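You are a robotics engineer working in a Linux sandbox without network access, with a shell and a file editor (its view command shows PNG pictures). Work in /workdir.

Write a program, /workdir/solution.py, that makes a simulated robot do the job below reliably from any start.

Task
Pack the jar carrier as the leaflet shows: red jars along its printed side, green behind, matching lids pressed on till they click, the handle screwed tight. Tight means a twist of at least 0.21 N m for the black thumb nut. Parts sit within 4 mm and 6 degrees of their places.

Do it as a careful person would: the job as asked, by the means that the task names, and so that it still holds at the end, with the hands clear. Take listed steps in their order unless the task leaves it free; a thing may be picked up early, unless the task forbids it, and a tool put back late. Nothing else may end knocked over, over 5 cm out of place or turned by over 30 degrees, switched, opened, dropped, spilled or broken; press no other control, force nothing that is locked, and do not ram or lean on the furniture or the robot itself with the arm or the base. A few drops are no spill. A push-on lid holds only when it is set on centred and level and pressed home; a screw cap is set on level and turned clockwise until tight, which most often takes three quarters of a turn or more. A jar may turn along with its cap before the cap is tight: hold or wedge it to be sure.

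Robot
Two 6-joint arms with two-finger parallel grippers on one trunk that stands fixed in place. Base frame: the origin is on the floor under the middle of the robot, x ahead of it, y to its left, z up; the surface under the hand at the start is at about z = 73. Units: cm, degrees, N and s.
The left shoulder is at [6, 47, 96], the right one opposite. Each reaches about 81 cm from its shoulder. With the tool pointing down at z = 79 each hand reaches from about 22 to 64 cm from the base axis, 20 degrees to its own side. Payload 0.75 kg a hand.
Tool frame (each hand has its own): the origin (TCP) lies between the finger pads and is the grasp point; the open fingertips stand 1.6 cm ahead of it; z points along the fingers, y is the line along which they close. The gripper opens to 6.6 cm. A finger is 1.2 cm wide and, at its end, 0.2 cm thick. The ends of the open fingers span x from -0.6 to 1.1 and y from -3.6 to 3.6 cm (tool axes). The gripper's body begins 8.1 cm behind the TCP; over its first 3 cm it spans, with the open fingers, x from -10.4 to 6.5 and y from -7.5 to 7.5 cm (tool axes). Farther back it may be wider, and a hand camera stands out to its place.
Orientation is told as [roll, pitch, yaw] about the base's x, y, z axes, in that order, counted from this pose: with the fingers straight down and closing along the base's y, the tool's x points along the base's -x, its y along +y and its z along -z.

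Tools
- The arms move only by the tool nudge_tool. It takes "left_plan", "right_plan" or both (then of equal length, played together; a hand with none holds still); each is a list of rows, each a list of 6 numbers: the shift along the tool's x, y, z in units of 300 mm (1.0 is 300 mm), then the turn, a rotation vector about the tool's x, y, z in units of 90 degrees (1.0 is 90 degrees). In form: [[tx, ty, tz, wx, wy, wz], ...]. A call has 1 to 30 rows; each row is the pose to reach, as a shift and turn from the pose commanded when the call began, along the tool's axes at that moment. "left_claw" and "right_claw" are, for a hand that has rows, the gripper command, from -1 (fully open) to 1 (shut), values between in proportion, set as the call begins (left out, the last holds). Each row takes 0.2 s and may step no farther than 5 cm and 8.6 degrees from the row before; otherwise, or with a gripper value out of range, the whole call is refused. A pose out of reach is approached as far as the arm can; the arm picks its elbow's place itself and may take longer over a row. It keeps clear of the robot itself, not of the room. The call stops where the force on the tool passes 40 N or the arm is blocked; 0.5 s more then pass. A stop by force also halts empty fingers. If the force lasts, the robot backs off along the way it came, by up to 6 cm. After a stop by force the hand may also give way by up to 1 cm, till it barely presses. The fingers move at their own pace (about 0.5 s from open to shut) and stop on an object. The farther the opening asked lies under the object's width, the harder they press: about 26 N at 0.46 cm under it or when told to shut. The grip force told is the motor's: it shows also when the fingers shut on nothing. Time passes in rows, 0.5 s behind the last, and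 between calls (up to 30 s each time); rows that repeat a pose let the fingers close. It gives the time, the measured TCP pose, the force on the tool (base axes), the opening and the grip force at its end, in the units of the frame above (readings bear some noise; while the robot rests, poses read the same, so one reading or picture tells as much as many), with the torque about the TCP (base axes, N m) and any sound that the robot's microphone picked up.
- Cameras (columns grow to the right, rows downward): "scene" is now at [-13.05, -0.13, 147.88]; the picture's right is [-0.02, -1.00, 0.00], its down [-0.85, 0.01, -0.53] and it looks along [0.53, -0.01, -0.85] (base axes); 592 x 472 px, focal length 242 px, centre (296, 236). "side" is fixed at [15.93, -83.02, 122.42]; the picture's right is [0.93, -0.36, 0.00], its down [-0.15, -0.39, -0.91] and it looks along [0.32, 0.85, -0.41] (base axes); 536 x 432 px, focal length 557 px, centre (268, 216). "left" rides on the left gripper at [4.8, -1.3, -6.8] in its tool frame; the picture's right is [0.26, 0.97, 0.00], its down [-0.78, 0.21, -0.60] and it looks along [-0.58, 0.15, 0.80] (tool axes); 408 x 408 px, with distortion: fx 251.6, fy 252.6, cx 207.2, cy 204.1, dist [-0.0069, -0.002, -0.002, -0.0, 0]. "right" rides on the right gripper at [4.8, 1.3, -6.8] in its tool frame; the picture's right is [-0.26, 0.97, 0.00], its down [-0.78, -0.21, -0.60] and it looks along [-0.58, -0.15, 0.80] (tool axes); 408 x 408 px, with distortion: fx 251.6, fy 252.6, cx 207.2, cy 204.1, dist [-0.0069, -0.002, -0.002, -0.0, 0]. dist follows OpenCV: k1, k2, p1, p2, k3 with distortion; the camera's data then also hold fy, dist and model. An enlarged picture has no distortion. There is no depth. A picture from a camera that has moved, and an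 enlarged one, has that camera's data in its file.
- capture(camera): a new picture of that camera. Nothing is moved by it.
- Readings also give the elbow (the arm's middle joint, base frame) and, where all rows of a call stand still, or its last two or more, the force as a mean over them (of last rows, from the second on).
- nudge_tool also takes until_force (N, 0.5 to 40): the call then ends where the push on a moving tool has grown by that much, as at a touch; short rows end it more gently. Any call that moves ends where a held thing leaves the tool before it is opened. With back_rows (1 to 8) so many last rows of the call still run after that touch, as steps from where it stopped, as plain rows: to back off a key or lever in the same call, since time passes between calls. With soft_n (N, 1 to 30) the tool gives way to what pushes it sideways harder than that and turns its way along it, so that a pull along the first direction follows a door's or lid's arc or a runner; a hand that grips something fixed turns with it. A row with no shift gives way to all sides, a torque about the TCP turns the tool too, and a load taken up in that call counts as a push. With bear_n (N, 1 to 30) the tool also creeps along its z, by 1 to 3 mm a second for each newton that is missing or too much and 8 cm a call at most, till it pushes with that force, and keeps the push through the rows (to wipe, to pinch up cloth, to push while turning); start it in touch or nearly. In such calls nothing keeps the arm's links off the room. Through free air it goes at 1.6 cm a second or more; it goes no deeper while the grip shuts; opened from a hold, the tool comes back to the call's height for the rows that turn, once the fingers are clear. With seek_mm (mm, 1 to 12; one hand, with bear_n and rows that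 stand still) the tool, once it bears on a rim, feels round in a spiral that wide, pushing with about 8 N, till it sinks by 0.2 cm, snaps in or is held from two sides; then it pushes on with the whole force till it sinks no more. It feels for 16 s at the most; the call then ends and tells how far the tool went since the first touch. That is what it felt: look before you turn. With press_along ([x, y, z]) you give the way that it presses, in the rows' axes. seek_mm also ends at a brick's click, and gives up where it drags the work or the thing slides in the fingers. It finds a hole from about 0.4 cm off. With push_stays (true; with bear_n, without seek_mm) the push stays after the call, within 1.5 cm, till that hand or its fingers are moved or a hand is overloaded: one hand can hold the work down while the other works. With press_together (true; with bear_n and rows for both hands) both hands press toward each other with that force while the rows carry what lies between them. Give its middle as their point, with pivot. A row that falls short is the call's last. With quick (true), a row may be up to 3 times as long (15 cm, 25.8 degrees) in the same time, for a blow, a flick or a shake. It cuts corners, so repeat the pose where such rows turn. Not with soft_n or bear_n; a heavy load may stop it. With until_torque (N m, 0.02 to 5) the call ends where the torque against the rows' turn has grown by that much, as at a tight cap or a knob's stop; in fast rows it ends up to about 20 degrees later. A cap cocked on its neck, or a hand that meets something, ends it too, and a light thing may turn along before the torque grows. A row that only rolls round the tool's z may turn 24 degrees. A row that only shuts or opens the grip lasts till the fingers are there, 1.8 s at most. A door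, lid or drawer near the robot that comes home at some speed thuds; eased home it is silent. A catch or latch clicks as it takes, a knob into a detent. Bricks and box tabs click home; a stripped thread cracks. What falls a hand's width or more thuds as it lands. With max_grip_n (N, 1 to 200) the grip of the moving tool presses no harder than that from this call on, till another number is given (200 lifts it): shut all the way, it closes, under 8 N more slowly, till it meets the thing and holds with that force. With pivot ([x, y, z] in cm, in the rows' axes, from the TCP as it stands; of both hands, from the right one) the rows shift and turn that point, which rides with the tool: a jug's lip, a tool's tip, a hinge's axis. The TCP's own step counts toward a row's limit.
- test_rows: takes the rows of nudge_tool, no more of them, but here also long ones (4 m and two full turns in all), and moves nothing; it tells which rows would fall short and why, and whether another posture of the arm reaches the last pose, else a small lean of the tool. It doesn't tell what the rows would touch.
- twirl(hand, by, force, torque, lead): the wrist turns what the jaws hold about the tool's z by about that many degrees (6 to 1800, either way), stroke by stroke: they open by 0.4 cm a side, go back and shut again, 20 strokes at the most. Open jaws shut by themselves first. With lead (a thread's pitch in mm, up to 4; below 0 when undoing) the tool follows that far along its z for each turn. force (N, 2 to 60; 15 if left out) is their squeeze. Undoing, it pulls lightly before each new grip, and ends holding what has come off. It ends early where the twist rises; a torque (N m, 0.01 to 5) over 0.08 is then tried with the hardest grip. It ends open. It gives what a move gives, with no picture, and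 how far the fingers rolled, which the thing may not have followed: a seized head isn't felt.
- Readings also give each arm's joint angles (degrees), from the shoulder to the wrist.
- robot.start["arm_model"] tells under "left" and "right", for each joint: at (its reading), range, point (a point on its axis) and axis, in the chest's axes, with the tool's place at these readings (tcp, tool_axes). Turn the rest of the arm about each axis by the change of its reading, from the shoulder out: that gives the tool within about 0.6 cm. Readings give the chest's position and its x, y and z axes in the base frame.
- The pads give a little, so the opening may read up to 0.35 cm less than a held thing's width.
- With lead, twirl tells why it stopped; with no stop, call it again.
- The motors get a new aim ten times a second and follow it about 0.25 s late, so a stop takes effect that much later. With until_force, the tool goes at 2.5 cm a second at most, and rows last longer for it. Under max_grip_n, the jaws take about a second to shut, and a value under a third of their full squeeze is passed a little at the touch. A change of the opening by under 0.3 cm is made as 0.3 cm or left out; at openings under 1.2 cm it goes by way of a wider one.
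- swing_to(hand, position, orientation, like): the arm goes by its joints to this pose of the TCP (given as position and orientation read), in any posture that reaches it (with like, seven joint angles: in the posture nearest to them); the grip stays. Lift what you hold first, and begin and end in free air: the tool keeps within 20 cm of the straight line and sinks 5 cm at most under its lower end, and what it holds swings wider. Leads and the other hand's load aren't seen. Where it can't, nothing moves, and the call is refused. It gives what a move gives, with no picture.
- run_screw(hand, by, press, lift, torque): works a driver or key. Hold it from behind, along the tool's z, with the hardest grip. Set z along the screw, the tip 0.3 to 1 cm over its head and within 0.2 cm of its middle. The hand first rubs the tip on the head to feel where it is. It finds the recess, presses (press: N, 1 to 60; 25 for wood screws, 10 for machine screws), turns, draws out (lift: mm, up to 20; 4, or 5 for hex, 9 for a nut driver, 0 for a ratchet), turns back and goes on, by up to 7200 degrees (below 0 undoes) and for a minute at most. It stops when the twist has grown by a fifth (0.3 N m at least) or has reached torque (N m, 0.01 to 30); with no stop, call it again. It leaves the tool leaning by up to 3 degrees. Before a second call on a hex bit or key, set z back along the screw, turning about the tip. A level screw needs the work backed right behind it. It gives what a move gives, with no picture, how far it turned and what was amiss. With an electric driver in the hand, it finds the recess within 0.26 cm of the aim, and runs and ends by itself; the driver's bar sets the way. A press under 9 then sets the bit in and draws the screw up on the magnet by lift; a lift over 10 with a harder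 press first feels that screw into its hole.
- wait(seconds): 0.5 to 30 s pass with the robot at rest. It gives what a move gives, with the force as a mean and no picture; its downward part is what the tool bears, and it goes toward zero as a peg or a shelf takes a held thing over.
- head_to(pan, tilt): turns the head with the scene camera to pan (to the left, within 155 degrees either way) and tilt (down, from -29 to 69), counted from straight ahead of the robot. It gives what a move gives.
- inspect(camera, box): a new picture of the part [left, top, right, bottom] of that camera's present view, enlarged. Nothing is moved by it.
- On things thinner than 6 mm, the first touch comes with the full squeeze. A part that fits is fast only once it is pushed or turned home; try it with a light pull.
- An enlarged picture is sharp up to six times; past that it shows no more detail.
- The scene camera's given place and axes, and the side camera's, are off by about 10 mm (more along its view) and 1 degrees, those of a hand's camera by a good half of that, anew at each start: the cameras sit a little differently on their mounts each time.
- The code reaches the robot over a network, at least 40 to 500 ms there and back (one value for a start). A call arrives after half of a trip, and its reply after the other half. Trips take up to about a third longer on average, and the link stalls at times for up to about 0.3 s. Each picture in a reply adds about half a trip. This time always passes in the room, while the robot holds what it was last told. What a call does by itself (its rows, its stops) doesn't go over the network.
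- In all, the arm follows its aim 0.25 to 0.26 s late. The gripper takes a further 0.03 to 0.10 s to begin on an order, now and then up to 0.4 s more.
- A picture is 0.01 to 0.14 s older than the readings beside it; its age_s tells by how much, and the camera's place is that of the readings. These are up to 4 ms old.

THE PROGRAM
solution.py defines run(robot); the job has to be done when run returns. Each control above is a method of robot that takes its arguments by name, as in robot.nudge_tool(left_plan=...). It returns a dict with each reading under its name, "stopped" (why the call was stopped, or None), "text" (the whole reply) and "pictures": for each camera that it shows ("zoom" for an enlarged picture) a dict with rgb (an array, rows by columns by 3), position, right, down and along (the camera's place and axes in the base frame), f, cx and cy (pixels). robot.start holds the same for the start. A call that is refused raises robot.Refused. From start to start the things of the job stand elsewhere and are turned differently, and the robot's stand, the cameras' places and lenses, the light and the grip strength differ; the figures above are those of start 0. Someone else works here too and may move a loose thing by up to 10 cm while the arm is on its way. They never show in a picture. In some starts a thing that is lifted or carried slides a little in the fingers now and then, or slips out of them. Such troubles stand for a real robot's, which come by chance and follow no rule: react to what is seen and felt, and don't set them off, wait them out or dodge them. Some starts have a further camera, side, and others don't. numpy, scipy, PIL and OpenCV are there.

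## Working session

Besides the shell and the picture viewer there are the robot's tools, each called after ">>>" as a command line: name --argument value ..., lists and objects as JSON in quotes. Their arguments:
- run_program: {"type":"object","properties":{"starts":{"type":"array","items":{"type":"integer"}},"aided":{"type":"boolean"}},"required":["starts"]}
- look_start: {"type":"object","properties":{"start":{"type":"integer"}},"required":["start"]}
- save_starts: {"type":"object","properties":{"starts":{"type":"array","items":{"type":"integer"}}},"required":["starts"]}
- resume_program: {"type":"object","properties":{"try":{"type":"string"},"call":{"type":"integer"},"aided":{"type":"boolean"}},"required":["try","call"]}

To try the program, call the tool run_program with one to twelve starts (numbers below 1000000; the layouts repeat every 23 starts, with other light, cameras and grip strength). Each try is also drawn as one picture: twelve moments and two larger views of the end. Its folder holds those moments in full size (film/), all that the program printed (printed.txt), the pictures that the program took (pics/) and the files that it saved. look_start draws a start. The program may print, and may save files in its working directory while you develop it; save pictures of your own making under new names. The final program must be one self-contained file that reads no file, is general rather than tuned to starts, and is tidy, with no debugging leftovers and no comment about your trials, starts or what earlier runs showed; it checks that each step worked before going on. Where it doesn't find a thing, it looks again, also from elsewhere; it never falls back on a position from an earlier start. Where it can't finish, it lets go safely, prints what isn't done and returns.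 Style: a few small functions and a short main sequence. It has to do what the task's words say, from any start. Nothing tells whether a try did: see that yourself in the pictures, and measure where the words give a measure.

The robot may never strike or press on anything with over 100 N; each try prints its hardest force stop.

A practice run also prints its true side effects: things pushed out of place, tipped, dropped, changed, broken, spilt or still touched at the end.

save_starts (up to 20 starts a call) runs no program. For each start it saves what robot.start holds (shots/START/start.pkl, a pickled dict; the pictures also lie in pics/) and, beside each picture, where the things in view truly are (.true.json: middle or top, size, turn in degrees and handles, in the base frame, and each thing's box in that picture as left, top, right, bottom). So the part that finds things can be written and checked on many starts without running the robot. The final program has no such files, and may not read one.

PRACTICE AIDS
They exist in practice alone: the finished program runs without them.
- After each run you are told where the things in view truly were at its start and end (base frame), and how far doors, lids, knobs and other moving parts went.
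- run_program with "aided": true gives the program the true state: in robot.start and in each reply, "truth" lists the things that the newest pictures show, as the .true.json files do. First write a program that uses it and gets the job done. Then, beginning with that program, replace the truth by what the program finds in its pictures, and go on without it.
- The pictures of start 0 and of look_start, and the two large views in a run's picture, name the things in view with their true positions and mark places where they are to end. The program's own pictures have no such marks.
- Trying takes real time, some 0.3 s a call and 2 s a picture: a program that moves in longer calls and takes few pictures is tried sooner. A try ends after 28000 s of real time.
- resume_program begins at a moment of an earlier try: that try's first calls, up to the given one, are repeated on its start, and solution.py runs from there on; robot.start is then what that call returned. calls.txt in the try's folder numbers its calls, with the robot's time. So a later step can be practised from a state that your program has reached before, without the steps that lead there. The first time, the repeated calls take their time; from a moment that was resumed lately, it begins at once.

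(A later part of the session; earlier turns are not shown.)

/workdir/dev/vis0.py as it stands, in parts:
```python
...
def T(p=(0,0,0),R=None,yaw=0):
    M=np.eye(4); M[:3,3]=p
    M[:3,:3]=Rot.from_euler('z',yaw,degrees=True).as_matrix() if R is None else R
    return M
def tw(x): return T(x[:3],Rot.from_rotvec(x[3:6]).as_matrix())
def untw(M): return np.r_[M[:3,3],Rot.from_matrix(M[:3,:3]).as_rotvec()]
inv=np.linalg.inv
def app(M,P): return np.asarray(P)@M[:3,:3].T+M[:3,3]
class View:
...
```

```bash
cd /workdir; cat > dev/kin0.py <<'EOF'
import sys; sys.path.insert(0,'dev')
from vis0 import *
np.set_printoptions(suppress=True,linewidth=200)
J6=[0,1,3,4,5,6]
R0=np.diag([-1.,1,-1])
def fk(model,q):
    M=T([0,0,96]); pts=[];ax=[]
    for j,k in enumerate(J6):
        p=np.array(model['point'][k]); a=np.array(model['axis'][k]); a=a/np.linalg.norm(a)
        pts.append(app(M,p)); ax.append(M[:3,:3]@a)
        M=M@T(p)@tw(np.r_[0,0,0,a*np.radians(q[j]-model['at'][k])])@T(-p)
    return M@T(model['tcp'],Rot.from_matrix(np.array(model['tool_axes']).T).as_matrix()),np.array(pts),np.array(ax)
def toolpose(r,h): return T(r[h+'_position'],Rot.from_euler('xyz',r[h+'_orientation'],degrees=True).as_matrix()@R0)
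if __name__=='__main__':
  V=pickle.load(open('/tmp/V1.pkl','rb')); L=pickle.load(open('runs/004_start0/log.pkl','rb'))
  for h in('right','left'):
    m=L['start']['arm_model'][h]; A=[];y=[]
    for v in V:
        if v.e['cam']!=h: continue
        q=np.array(v.e['read'][h+'_joint angles'])[J6]; M,P,ax=fk(m,q); Tt=toolpose(v.e['read'],h)
        d=untw(inv(v.told)@v.pose); Ri=v.told[:3,:3].T; c=v.told[:3,3]
        J=np.array([np.r_[Ri@np.cross(a,c-p),Ri@a] for p,a in zip(P,ax)]).T
        # gravity torques
        com=[(P[1]+P[2])/2,(P[2]+P[4])/2,P[4]+(M[:3,3]-P[4])*.4]; mass=[.8,.9,.9]
        tau=np.array([sum(np.dot(ax[j],np.cross(cm-P[j],[0,0,-9.8*ms]))/100 for cm,ms,first in zip(com,mass,[1,2,4]) if j<=first) for j in range(6)])
        A.append(np.c_[np.eye(6),J,(J*tau)[:,[1,2,4]]]); y.append(d)
        print(h,np.round(untw(inv(M)@Tt)[:3],2),np.round(untw(inv(Tt)@v.told)[:3],2),q,np.round(tau,2))
    W=np.array([1,1,1,20,20,20.])
    for cols,name in ((list(range(11)),'offsets'),(list(range(11))+[12,13,14],'+grav')):
        use=[i for i in range(12) if i!=8]
        AA=np.vstack([(A[i]*W[:,None])[:,cols] for i in use]); yy=np.concatenate([y[i]*W for i in use])
        x=np.linalg.lstsq(AA,yy,rcond=None)[0]; print(name,np.round(x[:3],2),np.round(np.degrees(x[3:]),2))
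        for a,d in zip(A,y): r=d-a[:,cols]@x; print('   ',np.round(r[:3],2),np.round(np.degrees(r[3:]),2))
EOF
python3 dev/kin0.py
```

```text
right [ 0.02 -0.02 -0.01] [ 4.69  1.26 -6.83] [41.2 30.9 62.2 -0.1 87.1 -4.1] [ 0.    8.38  3.96  0.   -0.    0.  ]
right [ 0.05 -0.01  0.04] [ 4.67  1.23 -6.81] [42.1 41.3 52.8  0.2 86.2 -3.2] [ 0.    9.19  3.96 -0.   -0.    0.  ]
right [-0.   -0.01  0.01] [ 4.71  1.28 -6.79] [46.6 44.4 46.2 -0.2 89.5 26.6] [ 0.    9.41  3.97  0.   -0.    0.  ]
right [0.04 0.02 0.02] [ 4.66  1.29 -6.79] [54.7 44.5 46.6 -0.1 89.3 54.6] [ 0.    9.41  3.96  0.   -0.    0.  ]
right [ 0.05 -0.05  0.01] [ 4.71  1.22 -6.83] [ 33.7  45.6  37.9   0.   96.4 -50.9] [ 0.    9.46  3.95 -0.    0.    0.  ]
right [ 0.    0.   -0.01] [ 4.7   1.23 -6.8 ] [43.  38.8 57.1  0.7 64.2 -2.4] [ 0.    9.24  4.19 -0.01  0.24  0.  ]
right [-0.04  0.   -0.03] [ 4.7   1.21 -6.79] [ 38.6  43.1  48.8  13.6  73.3 -43.8] [ 0.    9.5   4.15 -0.16  0.17  0.  ]
right [0.01 0.01 0.01] [ 4.7   1.29 -6.79] [ 53.8  41.3  57.2 -19.2  64.4  49.6] [0.   9.37 4.14 0.21 0.19 0.  ]
right [ 0.03 -0.04  0.  ] [ 4.65  1.24 -6.77] [45.9 27.5 89.4 -0.6 28.3  1.3] [0.   8.07 3.94 0.   0.4  0.  ]
right [-0.04  0.01 -0.03] [ 4.7   1.24 -6.84] [38.   9.5 92.4 -0.2 77.6 -2. ] [0.   6.22 3.89 0.   0.01 0.  ]
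right [-0.02 -0.   -0.01] [ 4.7   1.25 -6.79] [44.1 25.7 93.2 -0.2 61.1 -1.1] [0.   7.44 3.48 0.   0.   0.  ]
right [-0.01 -0.01  0.01] [ 4.7   1.28 -6.78] [41.1 30.6 62.9 -0.1 86.6 -4.1] [ 0.    8.36  3.96  0.   -0.    0.  ]
offsets [ 0.35  0.1  -0.87] [ 0.04 -0.85  1.85 -0.29  0.47 -0.22  0.12  1.03]
    [-0.03 -0.05 -0.  ] [-0.04  0.05  0.01]
    [-0.   -0.   -0.02] [-0.03  0.06  0.02]
    [ 0.03  0.06 -0.04] [ 0.05  0.03 -0.06]
    [ 0.08 -0.04 -0.01] [-0.03 -0.12 -0.15]
    [-0.04  0.24  0.03] [ 0.39  0.02 -0.06]
    [0.01 0.01 0.02] [ 0.01 -0.01  0.04]
    [-0.07 -0.02 -0.04] [-0.15  0.09  0.1 ]
    [ 0.14 -0.03  0.12] [-0.06 -0.22 -0.09]
    [-0.31  0.27  0.35] [1.31 0.04 1.13]
    [-0.03 -0.14  0.02] [-0.1   0.12  0.04]
    [-0.06 -0.01 -0.05] [-0.02 -0.07  0.12]
    [-0.03 -0.02 -0.03] [-0.03  0.06  0.02]
+grav [ 0.35  0.11 -0.89] [ 0.03 -0.85  1.85 -0.29  0.57 -0.19  0.12  1.03 -0.01 -0.   -0.33]
    [-0.03 -0.05 -0.  ] [-0.06  0.05  0.02]
    [-0.   -0.   -0.02] [-0.05  0.06  0.02]
    [ 0.03  0.06 -0.03] [ 0.04  0.04 -0.05]
    [ 0.08 -0.04 -0.01] [-0.03 -0.1  -0.13]
    [-0.04  0.24  0.03] [ 0.39  0.01 -0.08]
    [0.01 0.   0.02] [ 0.08 -0.02  0.04]
    [-0.06 -0.03 -0.04] [-0.1   0.11  0.11]
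    [ 0.13 -0.03  0.12] [-0.03 -0.25 -0.11]
    [-0.32  0.27  0.34] [1.42 0.02 1.11]
    [-0.03 -0.13  0.02] [-0.14  0.12  0.04]
    [-0.06 -0.   -0.05] [-0.05 -0.06  0.12]
    [-0.03 -0.02 -0.03] [-0.05  0.06  0.02]
left [-0.02 -0.02  0.03] [ 4.82 -1.31 -6.7 ] [40.9 30.6 62.9 -0.2 86.6 -3.8] [ 0.    8.36  3.96  0.   -0.    0.  ]
left [ 0.01 -0.01 -0.02] [ 4.79 -1.29 -6.69] [42.2 40.6 53.1 -0.2 86.5 -3.3] [ 0.    9.14  3.96  0.   -0.    0.  ]
left [ 0.06 -0.04  0.01] [ 4.78 -1.25 -6.7 ] [46.3 44.7 46.2  0.  89.1 26.7] [ 0.    9.43  3.97 -0.    0.    0.  ]
left [0.   0.04 0.03] [ 4.8  -1.26 -6.72] [54.9 44.7 46.5  0.1 89.7 54.5] [ 0.    9.42  3.96 -0.   -0.01  0.  ]
left [-0.01  0.03 -0.01] [ 4.76 -1.31 -6.73] [ 33.7  46.4  36.6   0.1  97.3 -50.9] [ 0.    9.5   3.94 -0.   -0.    0.  ]
left [ 0.01  0.05 -0.  ] [ 4.8  -1.28 -6.74] [42.7 38.8 57.3  0.6 64.3 -2.4] [ 0.    9.24  4.18 -0.01  0.24  0.  ]
left [-0.02 -0.03  0.02] [ 4.83 -1.3  -6.67] [ 38.7  43.5  47.7  13.6  73.9 -43.7] [ 0.    9.53  4.15 -0.16  0.18  0.  ]
left [-0.01 -0.07 -0.04] [ 4.84 -1.24 -6.73] [ 53.9  41.1  57.8 -19.   64.1  49.8] [0.   9.35 4.13 0.2  0.19 0.  ]
left [-0.    0.04 -0.01] [ 4.85 -1.26 -6.72] [46.3 27.4 89.3 -1.2 28.5  2. ] [0.   8.06 3.95 0.01 0.4  0.  ]
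left [ 0.   -0.02 -0.04] [ 4.8  -1.28 -6.72] [37.8 10.1 92.5  0.1 77.6 -2.3] [ 0.    6.27  3.87 -0.   -0.    0.  ]
left [ 0.   -0.01 -0.04] [ 4.78 -1.3  -6.69] [43.9 25.5 93.  -0.2 60.9 -0.9] [0.   7.44 3.5  0.   0.01 0.  ]
left [-0.01  0.02 -0.02] [ 4.81 -1.27 -6.67] [40.9 31.  62.3  0.1 87.2 -3.9] [ 0.    8.39  3.96 -0.   -0.01  0.  ]
offsets [ 0.09  0.02 -0.51] [-0.31  2.07 -2.54 -0.51  0.14  0.14  0.98  0.03]
    [ 0.02 -0.03 -0.02] [-0.03 -0.04 -0.01]
    [ 0.    0.02 -0.01] [0.02 0.   0.03]
    [-0.02  0.    0.01] [ 0.05 -0.02  0.02]
    [-0.03 -0.04  0.04] [-0.03 -0.01  0.09]
    [ 0.05  0.06 -0.05] [ 0.03 -0.04  0.04]
    [-0.09 -0.01  0.01] [-0.04  0.04  0.03]
    [ 0.02  0.09 -0.04] [-0.02  0.01 -0.08]
    [ 0.01 -0.05  0.07] [-0.05 -0.08  0.09]
    [0.28 0.21 0.29] [ 1.08 -0.04 -1.1 ]
    [-0.    0.    0.02] [ 0.07 -0.02 -0.08]
    [ 0.06 -0.03 -0.01] [ 0.02  0.2  -0.11]
    [-0.02 -0.02 -0.02] [-0.01 -0.04 -0.01]
+grav [ 0.09  0.03 -0.53] [-0.33  2.07 -2.54 -0.51  0.25  0.49  0.99  0.05 -0.01 -0.1  -0.16]
    [ 0.02 -0.03 -0.02] [-0.05 -0.04 -0.01]
    [ 0.    0.02 -0.01] [0.02 0.   0.03]
    [-0.02  0.    0.01] [ 0.05 -0.03  0.01]
    [-0.03 -0.04  0.05] [-0.02 -0.02  0.07]
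    [ 0.05  0.07 -0.05] [ 0.03 -0.02  0.05]
    [-0.09 -0.02  0.01] [0.01 0.05 0.04]
    [ 0.01  0.08 -0.04] [ 0.02  0.01 -0.08]
    [ 0.02 -0.05  0.08] [-0.02 -0.06  0.11]
    [0.28 0.22 0.29] [ 1.13 -0.03 -1.09]
    [-0.   -0.    0.01] [ 0.03 -0.02 -0.09]
    [ 0.06  0.   -0.01] [-0.05  0.19 -0.12]
    [-0.02 -0.02 -0.02] [-0.02 -0.04 -0.01]
```

```bash
cd /workdir; cat > /tmp/f.py <<'EOF'
import sys; sys.path.insert(0,'dev')
from vis0 import *
L=pickle.load(open('runs/004_start0/log.pkl','rb'))
E=[e for e in L['log'] if e['cam']=='right']
ims=[]
for e in (E[5],E[1]):
    v=View(e['pic']); im=(255*(v.rgb/255.)**.55).astype(np.uint8)
    im=cv2.resize(im[108:],None,fx=2.3,fy=2.3,interpolation=cv2.INTER_CUBIC); ims.append(im)
top=np.hstack(ims)
ims=[]
for i in range(1,7):
    s=pickle.load(open(f'shots/{i}/start.pkl','rb')); v=View(s['pictures']['right']); im=(255*(v.rgb/255.)**.6).astype(np.uint8)
    ims.append(cv2.resize(im,(top.shape[1]//6,)*2))
b=np.hstack(ims); 
cv2.imwrite('/tmp/a.png',np.vstack([top[:,:b.shape[1]],b])[...,::-1])
from kin0 import toolpose
for i in range(6):
    s=pickle.load(open(f'shots/{i}/start.pkl','rb'))
    print([np.round(untw(inv(toolpose(s,h))@View(s['pictures'][h]).told),3) for h in('left','right')], s['left_gripper_width'])
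EOF
python3 /tmp/f.py
```

```text
[array([ 4.802, -1.225, -6.711, -0.544, -0.419,  1.263]), array([ 4.723,  1.291, -6.825, -0.449, -0.583,  1.758])] 6.6
[array([ 4.709, -1.261, -6.716, -0.544, -0.418,  1.265]), array([ 4.818,  1.216, -6.815, -0.449, -0.582,  1.761])] 6.6
[array([ 4.829, -1.26 , -6.706, -0.544, -0.416,  1.265]), array([ 4.698,  1.301, -6.811, -0.447, -0.581,  1.76 ])] 6.59
[array([ 4.73 , -1.29 , -6.709, -0.543, -0.417,  1.265]), array([ 4.795,  1.255, -6.791, -0.448, -0.581,  1.76 ])] 6.6
[array([ 4.817, -1.248, -6.707, -0.542, -0.421,  1.264]), array([ 4.731,  1.307, -6.828, -0.449, -0.584,  1.758])] 6.59
[array([ 4.705, -1.274, -6.707, -0.543, -0.419,  1.266]), array([ 4.774,  1.244, -6.806, -0.448, -0.582,  1.762])] 6.6
```

View /tmp/a.png

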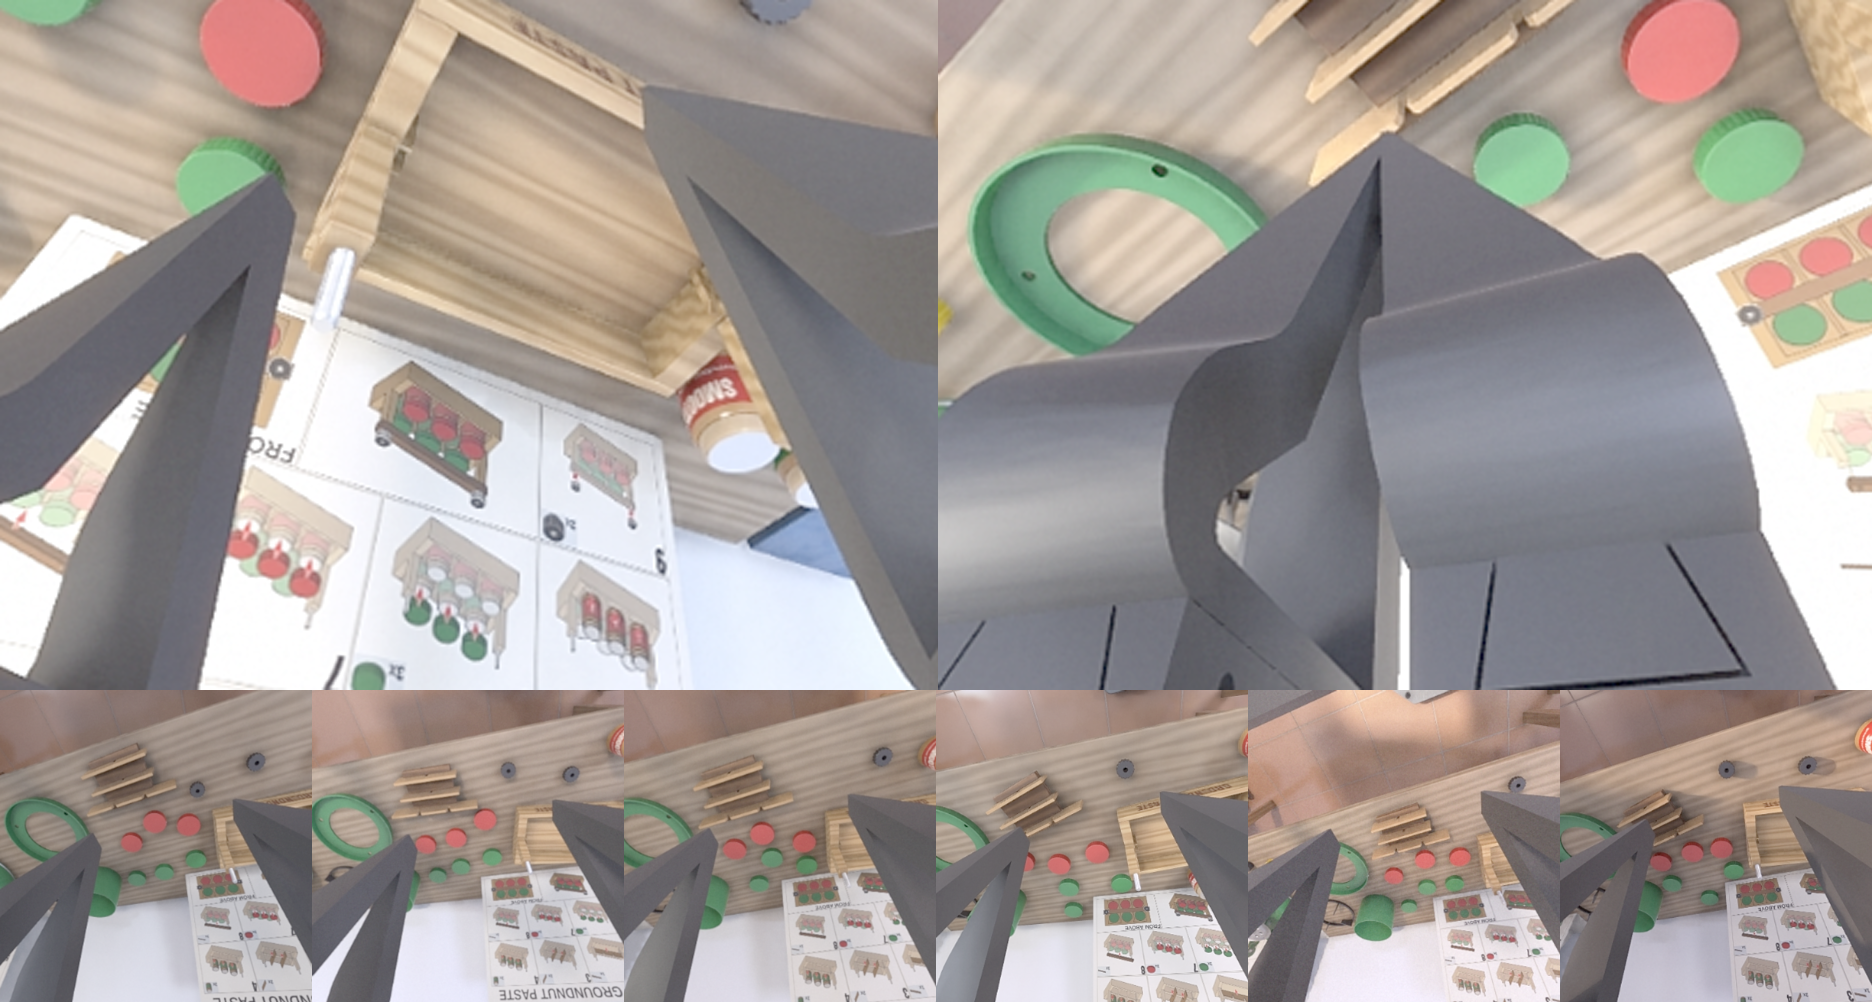

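```bash
cd /workdir; cat > dev/base1.py <<'EOF'
import numpy as np, pickle
from scipy.spatial.transform import Rotation as Rot
np.set_printoptions(suppress=True,linewidth=200)
R0=np.diag([-1.,1,-1]); inv=np.linalg.inv
def T(p=(0,0,0),R=np.eye(3)):
    M=np.eye(4); M[:3,3]=p; M[:3,:3]=R; return M
def rot(ax,a): return T(R=Rot.from_euler(ax,a,degrees=True).as_matrix())
def pose(p,o): return T(p,Rot.from_euler('xyz',o,degrees=True).as_matrix()@R0)
SH={'left':np.array([6,47,96.]),'right':np.array([6,-47,96.])}; L1,L2,L3=30.594,30.,20.
def fk(h,q): return T(SH[h])@rot('z',q[0])@rot('y',q[1])@T([L1,0,0])@rot('y',q[2])@T([L2,0,0])@rot('x',q[3])@rot('y',q[4])@rot('x',q[5])@T([L3,0,0])@rot('y',90)
def ik(h,M):
    w=M[:3,3]-L3*M[:3,2]-SH[h]; d=np.linalg.norm(w)
    b=np.arccos(np.clip((d*d-L1*L1-L2*L2)/(2*L1*L2),-1,1))
    q=np.degrees([np.arctan2(w[1],w[0]),-np.arcsin(w[2]/d)-np.arctan2(L2*np.sin(b),L1+L2*np.cos(b)),b])
    R=(rot('z',q[0])@rot('y',q[1]+q[2]))[:3,:3].T@(M@rot('y',-90))[:3,:3]
    return np.r_[q,Rot.from_matrix(R).as_euler('XYX',degrees=True)]
def row(A,B):
    D=inv(A)@B; return list(np.r_[D[:3,3]/30,Rot.from_matrix(D[:3,:3]).as_rotvec(degrees=True)/90])
class B:
    def __init__(s,robot):
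        s.r=robot; s.last=robot.start; s.log=[]; s.steps=[]; s.cmd={h:s.read(h) for h in SH}
    def read(s,h): return pose(s.last[h+'_position'],s.last[h+'_orientation'])
    def swing(s,h,p,o):
        s.last=s.r.swing_to(hand=h,position=p,orientation=o); s.cmd[h]=pose(p,o)
    def to(s,h,M,hold=0,step=4.,**k):
        r=np.array(row(s.cmd[h],M)); n=int(np.ceil(max(1e-6,np.linalg.norm(r[:3])*30/step,np.linalg.norm(r[3:])*90/7.5)))
        rows=[list(r*(i+1)/n) for i in range(n)]; rows+=rows[-1:]*hold
        s.last=s.r.nudge_tool(**{h+'_plan':rows},**k); s.cmd[h]=M
        s.steps.append(dict(h=h,qc=ik(h,M),q=ik(h,s.read(h)),t=s.last['time'],F=s.last[h+'_contact_force'],Tq=s.last[h+'_wrist_torque'],hold=hold))
    def pic(s,cam,box=None,tag=''):
        r=s.r.capture(camera=cam) if box is None else s.r.inspect(camera=cam,box=box)
        P=r['pictures'][cam if box is None else 'zoom']
        s.log.append(dict(cam=cam,box=box,tag=tag,pic=P,truth=r.get('truth'),read={k:v for k,v in s.last.items() if k not in('pictures','text')}))
        return P
    def save(s): pickle.dump(dict(log=s.log,steps=s.steps,start={k:v for k,v in s.r.start.items()}),open('log.pkl','wb'))
    def show(s,h,t=''):
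        L=s.last; print(t,L['time'],L[h+'_position'],L[h+'_orientation'],L[h+'_contact_force'],L[h+'_gripper_width'],L[h+'_grasp_force'],L['stopped'])
EOF
cat dev/base1.py > solution.py; cat >> solution.py <<'EOF'
def run(robot):
    b=B(robot); rng=np.random.default_rng(1)
    b.swing('left',[34,36,100],[0,0,0]); b.swing('right',[34,-36,100],[0,0,0])
    for h,sg in(('right',1),('left',-1)):
        for claw in(-.5,0,.5,-1):
            b.to(h,b.cmd[h],hold=2,**{h+'_claw':claw}); b.pic(h,tag='finger')
        for p,o in(([42,-8*sg,94],[0,0,40*sg]),([44,-2*sg,94],[0,-25,55*sg])):
            b.to(h,pose(p,o)); q0=ik(h,b.cmd[h]); q=q0.copy()
            for i in range(30):
                q=q0+(q-q0)*.8+rng.normal(size=6)*np.array([.4,.5,1,1,1,1])*(1 if i%6<3 else .3)
                b.to(h,fk(h,q),hold=0 if i%2 else 2)
        b.to(h,pose([34,-36*sg,100],[0,0,0]))
    b.save()
    c=[t for t in robot.start['truth'] if t['name']=='jar carrier'][0]['centre']
    if abs(c[0]-54)<.1:
        b.to('left',pose([53.6,12,95],[0,-8,0])); b.to('left',pose([54,9.5,89],[0,-8,0]),left_claw=-.3)
        b.to('left',pose([54,9.5,85],[0,-8,0]),step=1); b.show('left'); b.pic('left'); b.to('left',b.cmd['left'],hold=4,left_claw=1); b.show('left'); b.pic('left')
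        for x in(52,50,48,47):
            b.to('left',pose([x,9.5,85],[0,-8,0]),step=.5); b.show('left')
        b.to('left',pose([47,9.5,88],[0,-8,0]),step=.5,hold=3); b.show('left');b.pic('side')
        b.to('left',pose([47,9.5,85],[0,-8,0]),step=.5); b.show('left')
        b.to('left',b.cmd['left'],hold=4,left_claw=-.3); b.to('left',pose([47,9.5,95],[0,-8,0]))
    b.save()
EOF
```

```text
(no output)
```

>>> run_program --starts '[0,5,15]' --aided true

```text
start 0: the program ran to its end; ended at 168 s after 159 calls; force stops 0; side effects: none; picture: runs/005_start0/film.png
truly, at the start (base frame, cm): jar carrier middle [54.0, -1.0, 80.5], turned -90.0 degrees; long divider middle [46.9, -26.4, 75.4], turned -88.0 degrees; short divider middle [39.9, -26.6, 75.4], turned -88.0 degrees; short divider middle [43.4, -26.5, 75.4], turned -88.0 degrees; smooth paste jar middle [39.7, 14.7, 76.4], turned 81.0 degrees; smooth paste jar middle [49.1, 17.3, 76.4], turned -91.0 degrees; smooth paste jar middle [61.2, 15.3, 76.4], turned -95.0 degrees; crunchy paste jar middle [41.9, 25.0, 76.4], turned -94.0 degrees; crunchy paste jar middle [51.5, 25.4, 76.4], turned -117.0 degrees; crunchy paste jar middle [61.7, 23.0, 76.4], turned 5.0 degrees; carrier handle middle [55.6, 31.7, 73.8], turned -1.0 degrees; red jar lid middle [53.4, -17.6, 73.7], turned -77.0 degrees; red jar lid middle [40.8, -14.7, 73.7], turned -100.0 degrees; red jar lid middle [53.7, -35.2, 73.7], turned -87.0 degrees; green jar lid middle [61.6, -17.0, 73.7], turned -95.0 degrees; green jar lid middle [54.3, -27.2, 73.7], turned -90.0 degrees
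truly, at the end (base frame, cm): jar carrier middle [47.7, -0.2, 80.5], turned -86.0 degrees; long divider middle [46.9, -26.4, 75.4], turned -88.0 degrees; short divider middle [39.9, -26.6, 75.4], turned -88.0 degrees; short divider middle [43.4, -26.5, 75.4], turned -88.0 degrees; smooth paste jar middle [39.7, 14.7, 76.4], turned 81.0 degrees; smooth paste jar middle [49.1, 17.3, 76.4], turned -91.0 degrees; smooth paste jar middle [61.2, 15.3, 76.4], turned -95.0 degrees; crunchy paste jar middle [41.9, 25.0, 76.4], turned -94.0 degrees; crunchy paste jar middle [51.5, 25.4, 76.4], turned -117.0 degrees; crunchy paste jar middle [61.7, 23.0, 76.4], turned 5.0 degrees; carrier handle middle [55.6, 31.7, 73.8], turned -1.0 degrees; red jar lid middle [53.4, -17.6, 73.7], turned -77.0 degrees; red jar lid middle [40.8, -14.7, 73.7], turned -100.0 degrees; red jar lid middle [53.7, -35.2, 73.7], turned -87.0 degrees; green jar lid middle [61.6, -17.0, 73.7], turned -95.0 degrees; green jar lid middle [54.3, -27.2, 73.7], turned -90.0 degrees
 152.0 [53.93, 9.71, 84.25] [0.4, -7.2, -0.1] [0.5, -0.3, 1.0] 4.3 0.0 None
 153.8 [53.93, 9.64, 84.13] [0.5, -7.4, -0.2] [2.9, -2.4, 6.0] 1.62 26.1 None
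 155.6 [52.72, 10.33, 84.12] [0.4, -7.9, 0.7] [8.6, -4.5, 5.4] 1.58 25.9 None
 157.1 [51.0, 10.57, 84.11] [0.6, -7.9, 1.2] [7.1, -4.3, 4.3] 1.58 25.6 None
 158.7 [48.87, 10.63, 84.1] [0.5, -7.9, 1.0] [7.2, -4.0, 5.1] 1.56 26.4 None
 159.9 [48.08, 10.68, 84.11] [0.4, -8.0, 1.3] [7.7, -3.0, 5.1] 1.58 26.1 None
 162.5 [46.59, 10.71, 84.72] [2.5, -5.6, 0.7] [2.6, -0.3, -6.1] 1.56 26.3 None
 164.6 [46.97, 10.13, 84.17] [0.8, -7.2, 0.2] [0.2, 0.7, -0.4] 1.56 26.6 None

start 5: the program ran to its end; ended at 159 s after 144 calls; force stops 0; side effects: none; picture: runs/005_start5/film.png
truly, at the start (base frame, cm): jar carrier middle [59.0, 9.0, 80.5], turned -90.0 degrees; long divider middle [48.2, -18.2, 75.4], turned -88.0 degrees; short divider middle [41.2, -18.5, 75.4], turned -88.0 degrees; short divider middle [44.7, -18.4, 75.4], turned -88.0 degrees; smooth paste jar middle [45.3, 25.4, 76.4], turned 27.0 degrees; smooth paste jar middle [54.7, 26.5, 76.4], turned -105.0 degrees; smooth paste jar middle [65.2, 26.9, 76.4], turned -89.0 degrees; crunchy paste jar middle [47.0, 33.8, 76.4], turned -104.0 degrees; crunchy paste jar middle [55.1, 35.6, 76.4], turned 96.0 degrees; crunchy paste jar middle [74.8, 31.3, 76.4], turned 113.0 degrees; carrier handle middle [58.0, 41.5, 73.8], turned 0.0 degrees; red jar lid middle [56.7, -7.3, 73.7], turned -87.0 degrees; red jar lid middle [55.1, -16.1, 73.7], turned 148.0 degrees; red jar lid middle [58.5, -26.1, 73.7], turned -104.0 degrees; green jar lid middle [66.2, -10.3, 73.7], turned -112.0 degrees; green jar lid middle [65.6, -18.3, 73.7], turned -1.0 degrees
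truly, at the end (base frame, cm): jar carrier middle [59.0, 9.0, 80.5], turned -90.0 degrees; long divider middle [48.2, -18.2, 75.4], turned -88.0 degrees; short divider middle [41.2, -18.5, 75.4], turned -88.0 degrees; short divider middle [44.7, -18.4, 75.4], turned -88.0 degrees; smooth paste jar middle [45.3, 25.4, 76.4], turned 27.0 degrees; smooth paste jar middle [54.7, 26.5, 76.4], turned -105.0 degrees; smooth paste jar middle [65.2, 26.9, 76.4], turned -89.0 degrees; crunchy paste jar middle [47.0, 33.8, 76.4], turned -104.0 degrees; crunchy paste jar middle [55.1, 35.6, 76.4], turned 96.0 degrees; crunchy paste jar middle [74.8, 31.3, 76.4], turned 113.0 degrees; carrier handle middle [58.0, 41.5, 73.8], turned 0.0 degrees; red jar lid middle [56.7, -7.3, 73.7], turned -87.0 degrees; red jar lid middle [55.1, -16.1, 73.7], turned 148.0 degrees; red jar lid middle [58.5, -26.1, 73.7], turned -104.0 degrees; green jar lid middle [66.2, -10.3, 73.7], turned -112.0 degrees; green jar lid middle [65.6, -18.3, 73.7], turned -1.0 degrees

start 15: the program ran to its end; ended at 152 s after 144 calls; force stops 0; side effects: none; picture: runs/005_start15/film.png
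truly, at the start (base frame, cm): jar carrier middle [56.7, 7.8, 80.5], turned -89.0 degrees; long divider middle [43.8, -7.5, 75.4], turned -72.0 degrees; short divider middle [37.1, -9.7, 75.4], turned -72.0 degrees; short divider middle [40.5, -8.6, 75.4], turned -72.0 degrees; smooth paste jar middle [44.3, 25.1, 76.4], turned -115.0 degrees; smooth paste jar middle [54.8, 24.7, 76.4], turned -91.0 degrees; smooth paste jar middle [62.9, 25.2, 76.4], turned -85.0 degrees; crunchy paste jar middle [41.3, 33.7, 76.4], turned -74.0 degrees; crunchy paste jar middle [52.0, 34.1, 76.4], turned -111.0 degrees; crunchy paste jar middle [61.3, 35.8, 76.4], turned -78.0 degrees; carrier handle middle [55.6, 42.0, 73.8], turned 1.0 degrees; red jar lid middle [52.5, -9.7, 73.7], turned -87.0 degrees; red jar lid middle [52.5, -17.4, 73.7], turned -101.0 degrees; red jar lid middle [55.0, -25.9, 73.7], turned -70.0 degrees; green jar lid middle [61.5, -8.4, 73.7], turned -99.0 degrees; green jar lid middle [61.1, -16.2, 73.7], turned -85.0 degrees
truly, at the end (base frame, cm): jar carrier middle [56.7, 7.8, 80.5], turned -89.0 degrees; long divider middle [43.8, -7.5, 75.4], turned -72.0 degrees; short divider middle [37.1, -9.7, 75.4], turned -72.0 degrees; short divider middle [40.5, -8.6, 75.4], turned -72.0 degrees; smooth paste jar middle [44.3, 25.1, 76.4], turned -115.0 degrees; smooth paste jar middle [54.8, 24.7, 76.4], turned -91.0 degrees; smooth paste jar middle [62.9, 25.2, 76.4], turned -85.0 degrees; crunchy paste jar middle [41.3, 33.7, 76.4], turned -74.0 degrees; crunchy paste jar middle [52.0, 34.1, 76.4], turned -111.0 degrees; crunchy paste jar middle [61.3, 35.8, 76.4], turned -78.0 degrees; carrier handle middle [55.6, 42.0, 73.8], turned 1.0 degrees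; red jar lid middle [52.5, -9.7, 73.7], turned -87.0 degrees; red jar lid middle [52.5, -17.4, 73.7], turned -101.0 degrees; red jar lid middle [55.0, -25.9, 73.7], turned -70.0 degrees; green jar lid middle [61.5, -8.4, 73.7], turned -99.0 degrees; green jar lid middle [61.1, -16.2, 73.7], turned -85.0 degrees
```

```bash
cd /workdir; ls runs
```

```text
002_start0
003_start0
004_start0
005_start0
005_start15
005_start5
```

```bash
cd /workdir; python3 -c "import matplotlib" 2>&1; cat > /tmp/f.py <<'EOF'
import pickle, numpy as np, cv2
np.set_printoptions(suppress=True,linewidth=200)
W=np.full((6*200,6*300,3),255,np.uint8); r=0
for st in(0,5,15):
    L=pickle.load(open(f'runs/005_start{st}/log.pkl','rb'))
    for h in('right','left'):
        S=[s for s in L['steps'][:136] if s['h']==h][4:66]
        qc=np.array([s['qc'] for s in S]); q=np.array([s['q'] for s in S]); e=qc-q; dq=np.diff(q,axis=0); e1=e[1:]
        ok=np.abs(dq).max(1)<8
        print(st,h,end=' ')
        for j in range(6):
            up=e1[ok&(dq[:,j]>.15),j]; dn=e1[ok&(dq[:,j]<-.15),j]
            print(f'| {(up.mean()+dn.mean())/2:.2f} ±{(up.mean()-dn.mean())/2:.2f} sd {np.sqrt((up.var()+dn.var())/2):.2f}',end='')
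            x0=j*300+150; y0=r*200+100; m=(up.mean()+dn.mean())/2
            cv2.line(W,(x0-140,y0),(x0+140,y0),(200,200,200)); cv2.line(W,(x0,y0-90),(x0,y0+90),(200,200,200))
            for k in range(len(dq)):
                if ok[k]: cv2.circle(W,(int(x0+np.clip(dq[k,j]*70,-140,140)),int(y0-(e1[k,j]-m)*80)),3,(255,0,0) if k<30 else (0,0,255),-1 if S[k+1]['hold'] else 1)
        print(); r+=1
cv2.imwrite('/tmp/a.png',W)
EOF
python3 /tmp/f.py
```

```text
Traceback (most recent call last):
  File "<string>", line 1, in <module>
    import matplotlib
ModuleNotFoundError: No module named 'matplotlib'
0 right | -0.03 ±0.25 sd 0.06| -1.45 ±0.51 sd 0.26| -0.69 ±0.19 sd 0.44| 0.05 ±0.05 sd 0.15| -0.02 ±0.01 sd 0.33| -0.02 ±0.20 sd 0.14
0 left | 0.07 ±0.36 sd 0.06| -1.30 ±0.62 sd 0.15| -0.58 ±0.16 sd 0.33| -0.07 ±0.12 sd 0.16| -0.13 ±-0.00 sd 0.29| 0.05 ±0.22 sd 0.21
5 right | -0.02 ±0.33 sd 0.04| -1.26 ±0.73 sd 0.15| -0.66 ±0.27 sd 0.25| 0.01 ±0.04 sd 0.14| 0.04 ±0.08 sd 0.24| -0.02 ±0.24 sd 0.18
5 left | -0.01 ±0.33 sd 0.04| -1.18 ±0.45 sd 0.32| -0.62 ±0.27 sd 0.30| -0.03 ±0.07 sd 0.13| -0.09 ±0.05 sd 0.25| 0.04 ±0.27 sd 0.14
15 right | -0.01 ±0.23 sd 0.08| -1.30 ±0.52 sd 0.10| -0.70 ±0.22 sd 0.34| 0.06 ±0.09 sd 0.17| -0.04 ±0.03 sd 0.27| 0.02 ±0.24 sd 0.18
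15 left | -0.01 ±0.32 sd 0.02| -1.31 ±0.67 sd 0.15| -0.63 ±0.18 sd 0.25| -0.02 ±0.10 sd 0.14| -0.08 ±0.02 sd 0.28| 0.07 ±0.28 sd 0.21
```

View /tmp/a.png

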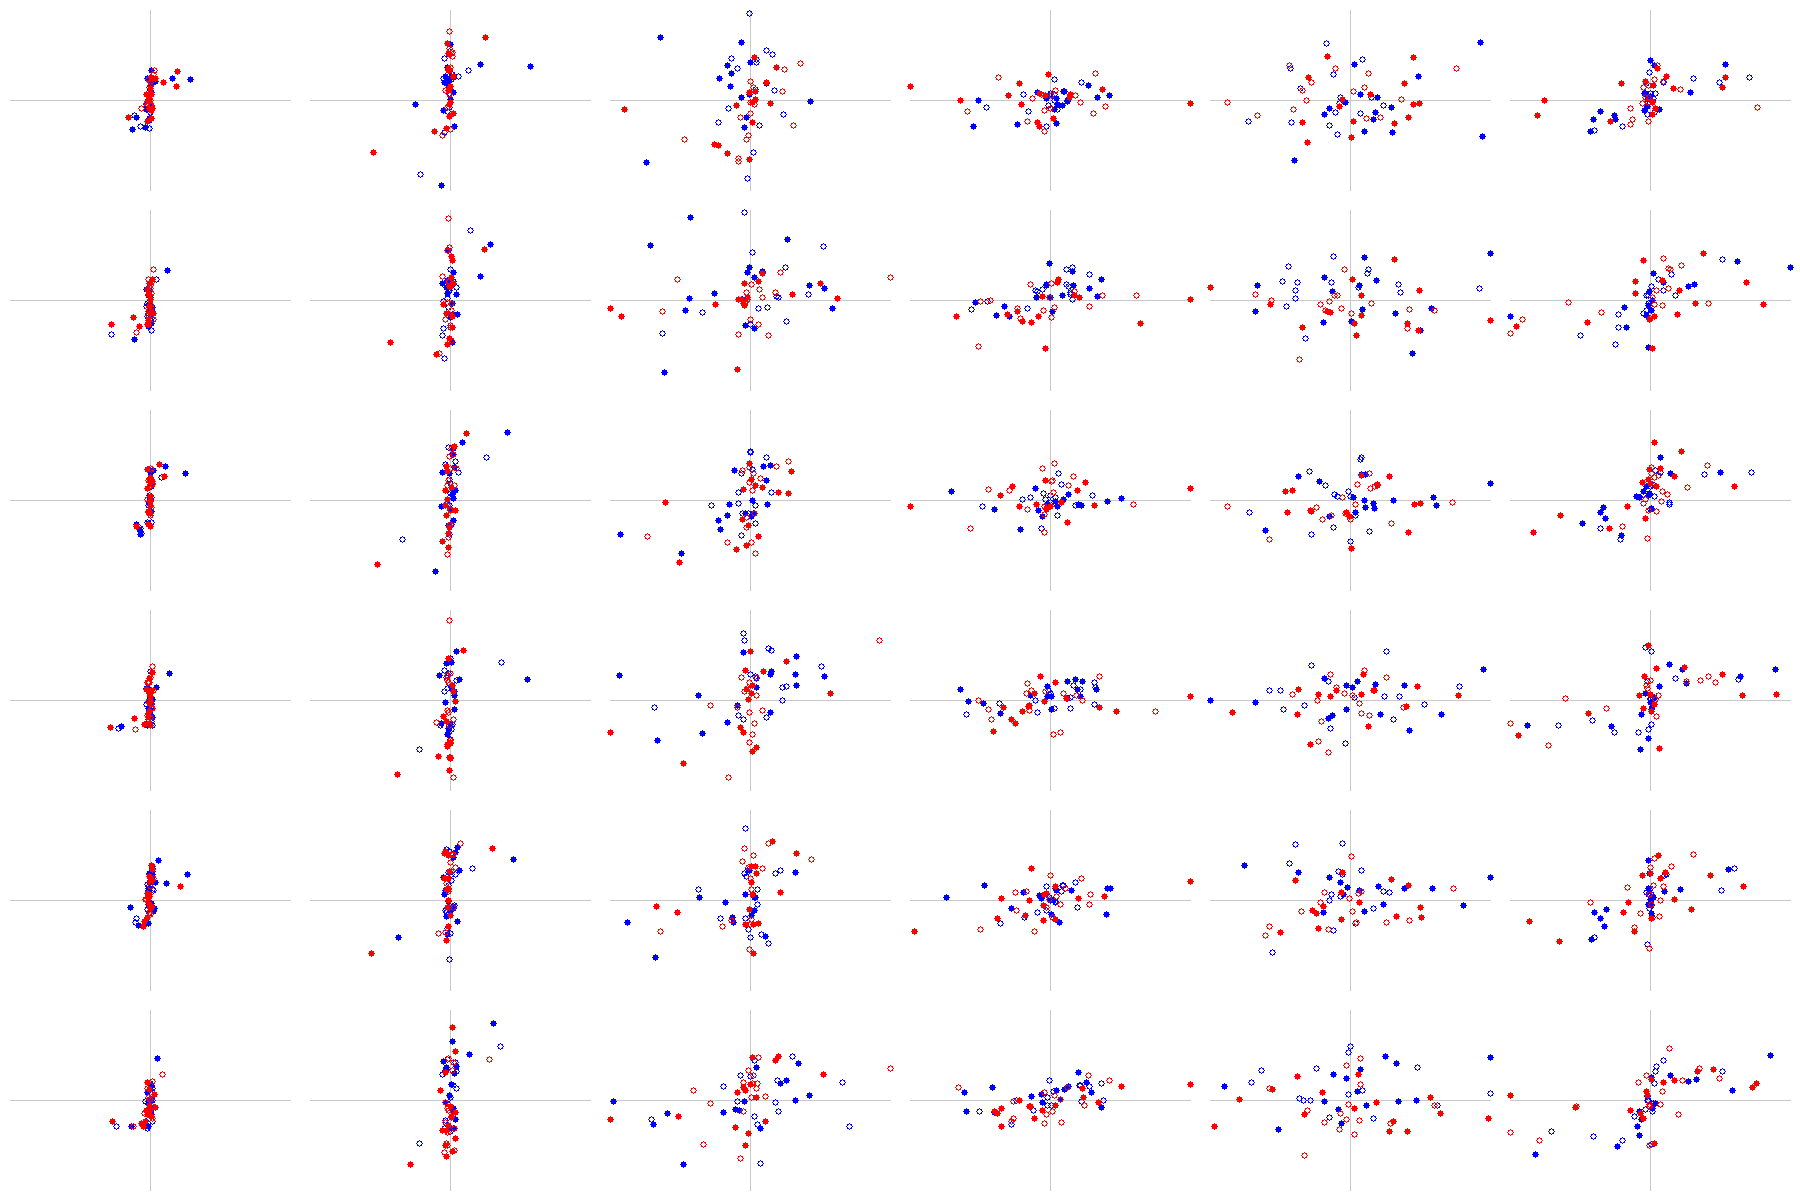

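```bash
cd /workdir; cat > /tmp/f.py <<'EOF'
import pickle, numpy as np,sys
sys.path.insert(0,'dev')
from base1 import *
X=[];Y=[]
for st in(0,5,15):
    L=pickle.load(open(f'runs/005_start{st}/log.pkl','rb'))
    for h in('right','left'):
        S=[s for s in L['steps'][:136] if s['h']==h][4:66]
        qc=np.array([s['qc'] for s in S]); q=np.array([s['q'] for s in S]); e=qc-q
        if st==5 and h=='left':
            for k in range(1,22): print(np.round(qc[k]-qc[0],2),np.round(q[k]-qc[0],2),S[k]['F'],S[k]['hold'],round(S[k]['t']-S[k-1]['t'],1))
        for k in list(range(2,31))+list(range(33,62)):
            X.append(np.r_[qc[k]-qc[k-1],e[k-1],1]); Y.append(e[k])
X=np.array(X);Y=np.array(Y); c=np.linalg.lstsq(X,Y,rcond=None)[0]; print(np.round(c.T,2)); print((Y-X@c).std(0),Y.std(0)); print(np.round(np.corrcoef((Y-X@c).T),2))
EOF
python3 /tmp/f.py
```

```text
[ 0.27  0.5  -0.74 -0.05  0.04  1.19] [ 0.15  1.42 -0.43 -0.07  0.51  0.85] [-4.6, 3.3, -1.2] 2 1.3
[ 0.5  -0.21 -0.13  0.7   2.15 -0.73] [ 0.15  1.29 -0.16  0.57  2.08 -0.45] [2.4, -2.3, 0.4] 0 0.9
[ 0.19  0.5  -1.46 -0.64  2.24  0.44] [ 0.18  1.43 -0.89 -0.59  2.52  0.01] [-3.1, 4.4, -1.1] 2 1.2
[ 0.07  0.48 -1.13 -0.05  1.79  0.65] [ 0.13  1.37 -0.81 -0.16  2.24 -0.06] [-2.4, 2.4, 0.1] 0 0.9
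[-0.05  0.36 -0.94  0.3   1.61  0.29] [ 0.17  1.41 -0.9   0.1   1.93  0.07] [-0.6, 1.0, -0.1] 2 1.3
[ 0.04  0.4  -0.78  0.16  1.23 -0.28] [ 0.15  1.47 -1.    0.11  1.86  0.05] [-1.6, 2.3, -0.1] 0 0.8
[ 0.11  0.44 -1.49  0.87 -0.39 -0.77] [ 0.17  1.32 -0.71  0.77 -0.3  -0.49] [-2.6, 1.6, -1.4] 2 1.3
[-0.1   1.34 -2.79  1.26  0.63 -0.24] [ 0.14  2.06 -2.07  1.11  0.77 -0.52] [-3.1, 4.6, -1.1] 0 0.8
[ 0.39  0.57 -4.51  1.78 -0.69 -0.52] [ 0.24  2.06 -3.39  1.57 -0.58 -0.48] [-1.9, 0.8, -2.1] 2 1.3
[ 0.17  0.62 -3.35  1.2  -0.28 -0.38] [ 0.26  2.1  -3.47  1.39  0.05 -0.43] [0.3, 0.3, -0.5] 0 0.9
[ 0.12  0.5  -2.74  1.15 -0.13 -0.41] [ 0.26  1.97 -2.41  1.11 -0.32 -0.42] [3.1, -3.9, 1.5] 2 1.3
[ 0.22  0.31 -2.11  1.04  0.34 -0.48] [ 0.27  1.98 -2.11  1.18  0.39 -0.4 ] [2.3, -2.3, 0.1] 0 0.9
[ 0.87  0.34 -1.88  0.16  0.86 -0.33] [ 0.55  1.94 -1.45  0.24  0.75 -0.46] [0.9, -2.5, 0.4] 2 1.2
[ 0.25 -0.29 -2.06 -0.55  1.78  1.11] [ 0.58  1.51 -1.22 -0.48  1.26  0.81] [2.2, -3.2, 0.4] 0 0.9
[ 0.55 -0.06 -2.08 -0.38  2.3   3.02] [ 0.58  1.48 -1.39 -0.52  2.58  2.6 ] [0.6, 0.0, -0.4] 2 1.3
[ 0.55 -0.09 -1.65 -0.45  1.61  2.36] [ 0.6   1.48 -1.29 -0.55  1.58  2.62] [3.6, -2.6, -0.1] 0 0.8
[ 0.46  0.21 -1.3   0.05  1.82  1.91] [ 0.58  1.42 -1.01 -0.18  1.68  2.49] [1.1, -1.3, -0.1] 2 1.3
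[ 0.56  0.27 -1.17  0.12  1.46  1.46] [ 0.57  1.34 -0.55  0.11  1.13  1.67] [2.9, -2.6, 0.8] 0 0.9
[ 0.37  0.29 -0.5  -0.79  1.16 -0.36] [ 0.59  1.41 -0.24 -0.59  1.07 -0.08] [2.2, -2.4, 1.3] 2 1.3
[ 0.4   0.54 -0.24 -0.35  1.52 -0.95] [ 0.59  1.39  0.23 -0.34  1.56 -0.59] [-0.5, 1.3, 0.3] 0 0.8
[ 0.23  0.69  0.81  0.12  3.77 -0.85] [ 0.55  1.4   0.89  0.1   3.47 -0.71] [1.5, -1.0, 0.7] 2 1.3
[[ 0.67 -0.01  0.02 -0.01  0.   -0.01  0.72 -0.02 -0.01 -0.02 -0.02  0.02 -0.03]
 [-0.01  0.7   0.02 -0.03  0.02 -0.01  0.06  0.81 -0.01  0.04 -0.01 -0.01 -0.24]
 [-0.09 -0.01  0.32  0.01 -0.03 -0.01 -0.04  0.01  0.48  0.01 -0.11  0.02 -0.31]
 [ 0.04  0.02 -0.01  0.15 -0.    0.01 -0.03  0.   -0.    0.22  0.01  0.03  0.  ]
 [ 0.03 -0.    0.03 -0.05  0.13 -0.    0.02  0.01 -0.09  0.09  0.19 -0.07 -0.08]
 [-0.    0.04 -0.01 -0.02  0.01  0.26  0.03  0.01 -0.04 -0.06 -0.02  0.33  0.03]]
[0.07029605 0.12087517 0.24772037 0.15290518 0.24760381 0.17918143] [0.21338463 0.41032126 0.3877472  0.18251062 0.28608793 0.28701871]
[[ 1.   -0.02 -0.09 -0.13 -0.01  0.18]
 [-0.02  1.   -0.29 -0.    0.22  0.1 ]
 [-0.09 -0.29  1.    0.01 -0.54  0.05]
 [-0.13 -0.    0.01  1.    0.08 -0.35]
 [-0.01  0.22 -0.54  0.08  1.   -0.09]
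 [ 0.18  0.1   0.05 -0.35 -0.09  1.  ]]
```

```bash
cd /workdir; cat dev/base1.py > solution.py; cat >> solution.py <<'EOF'
def run(robot):
    b=B(robot); h='right'
    b.swing('right',[40,-14,94],[0,0,45])
    def series(name,f,n=10):
        out=[]
        for i in range(n):
            f(i); out.append(np.r_[b.last[h+'_position'],ik(h,b.read(h))])
        out=np.array(out); print(name,'mean',np.round(out.mean(0),2),'sd',np.round(out.std(0),2),'sd of steps',np.round(np.diff(out,axis=0).std(0),2))
    A=pose([40,-14,94],[0,0,45]); U=pose([40,-14,96],[0,0,45])
    series('zero',lambda i:b.to(h,A))
    series('tiny',lambda i:b.to(h,T([0,0,.002*(i%2)])@A))
    series('0.2mm',lambda i:b.to(h,T([0,0,.02*(i%2)])@A))
    series('1 row',lambda i:(b.to(h,U),b.to(h,A)))
    series('1 row+hold',lambda i:(b.to(h,U),b.to(h,A,hold=4)))
    series('10 rows',lambda i:(b.to(h,U),b.to(h,A,step=.2)))
    series('until',lambda i:(b.to(h,U),b.to(h,A,step=.5,until_force=20)))
    def ease(i):
        b.to(h,U); b.last=robot.nudge_tool(right_plan=[[0,0,z/30,0,0,0] for z in(1,1.5,1.75,1.87,1.94,1.97,1.99,2)]); b.cmd[h]=A
    series('ease',ease)
    def side(i):
        b.to(h,T([1,1,0])@A); b.to(h,A,step=.3)
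    series('side',side)
    print(b.last['text'])
EOF
```

```text
(no output)
```

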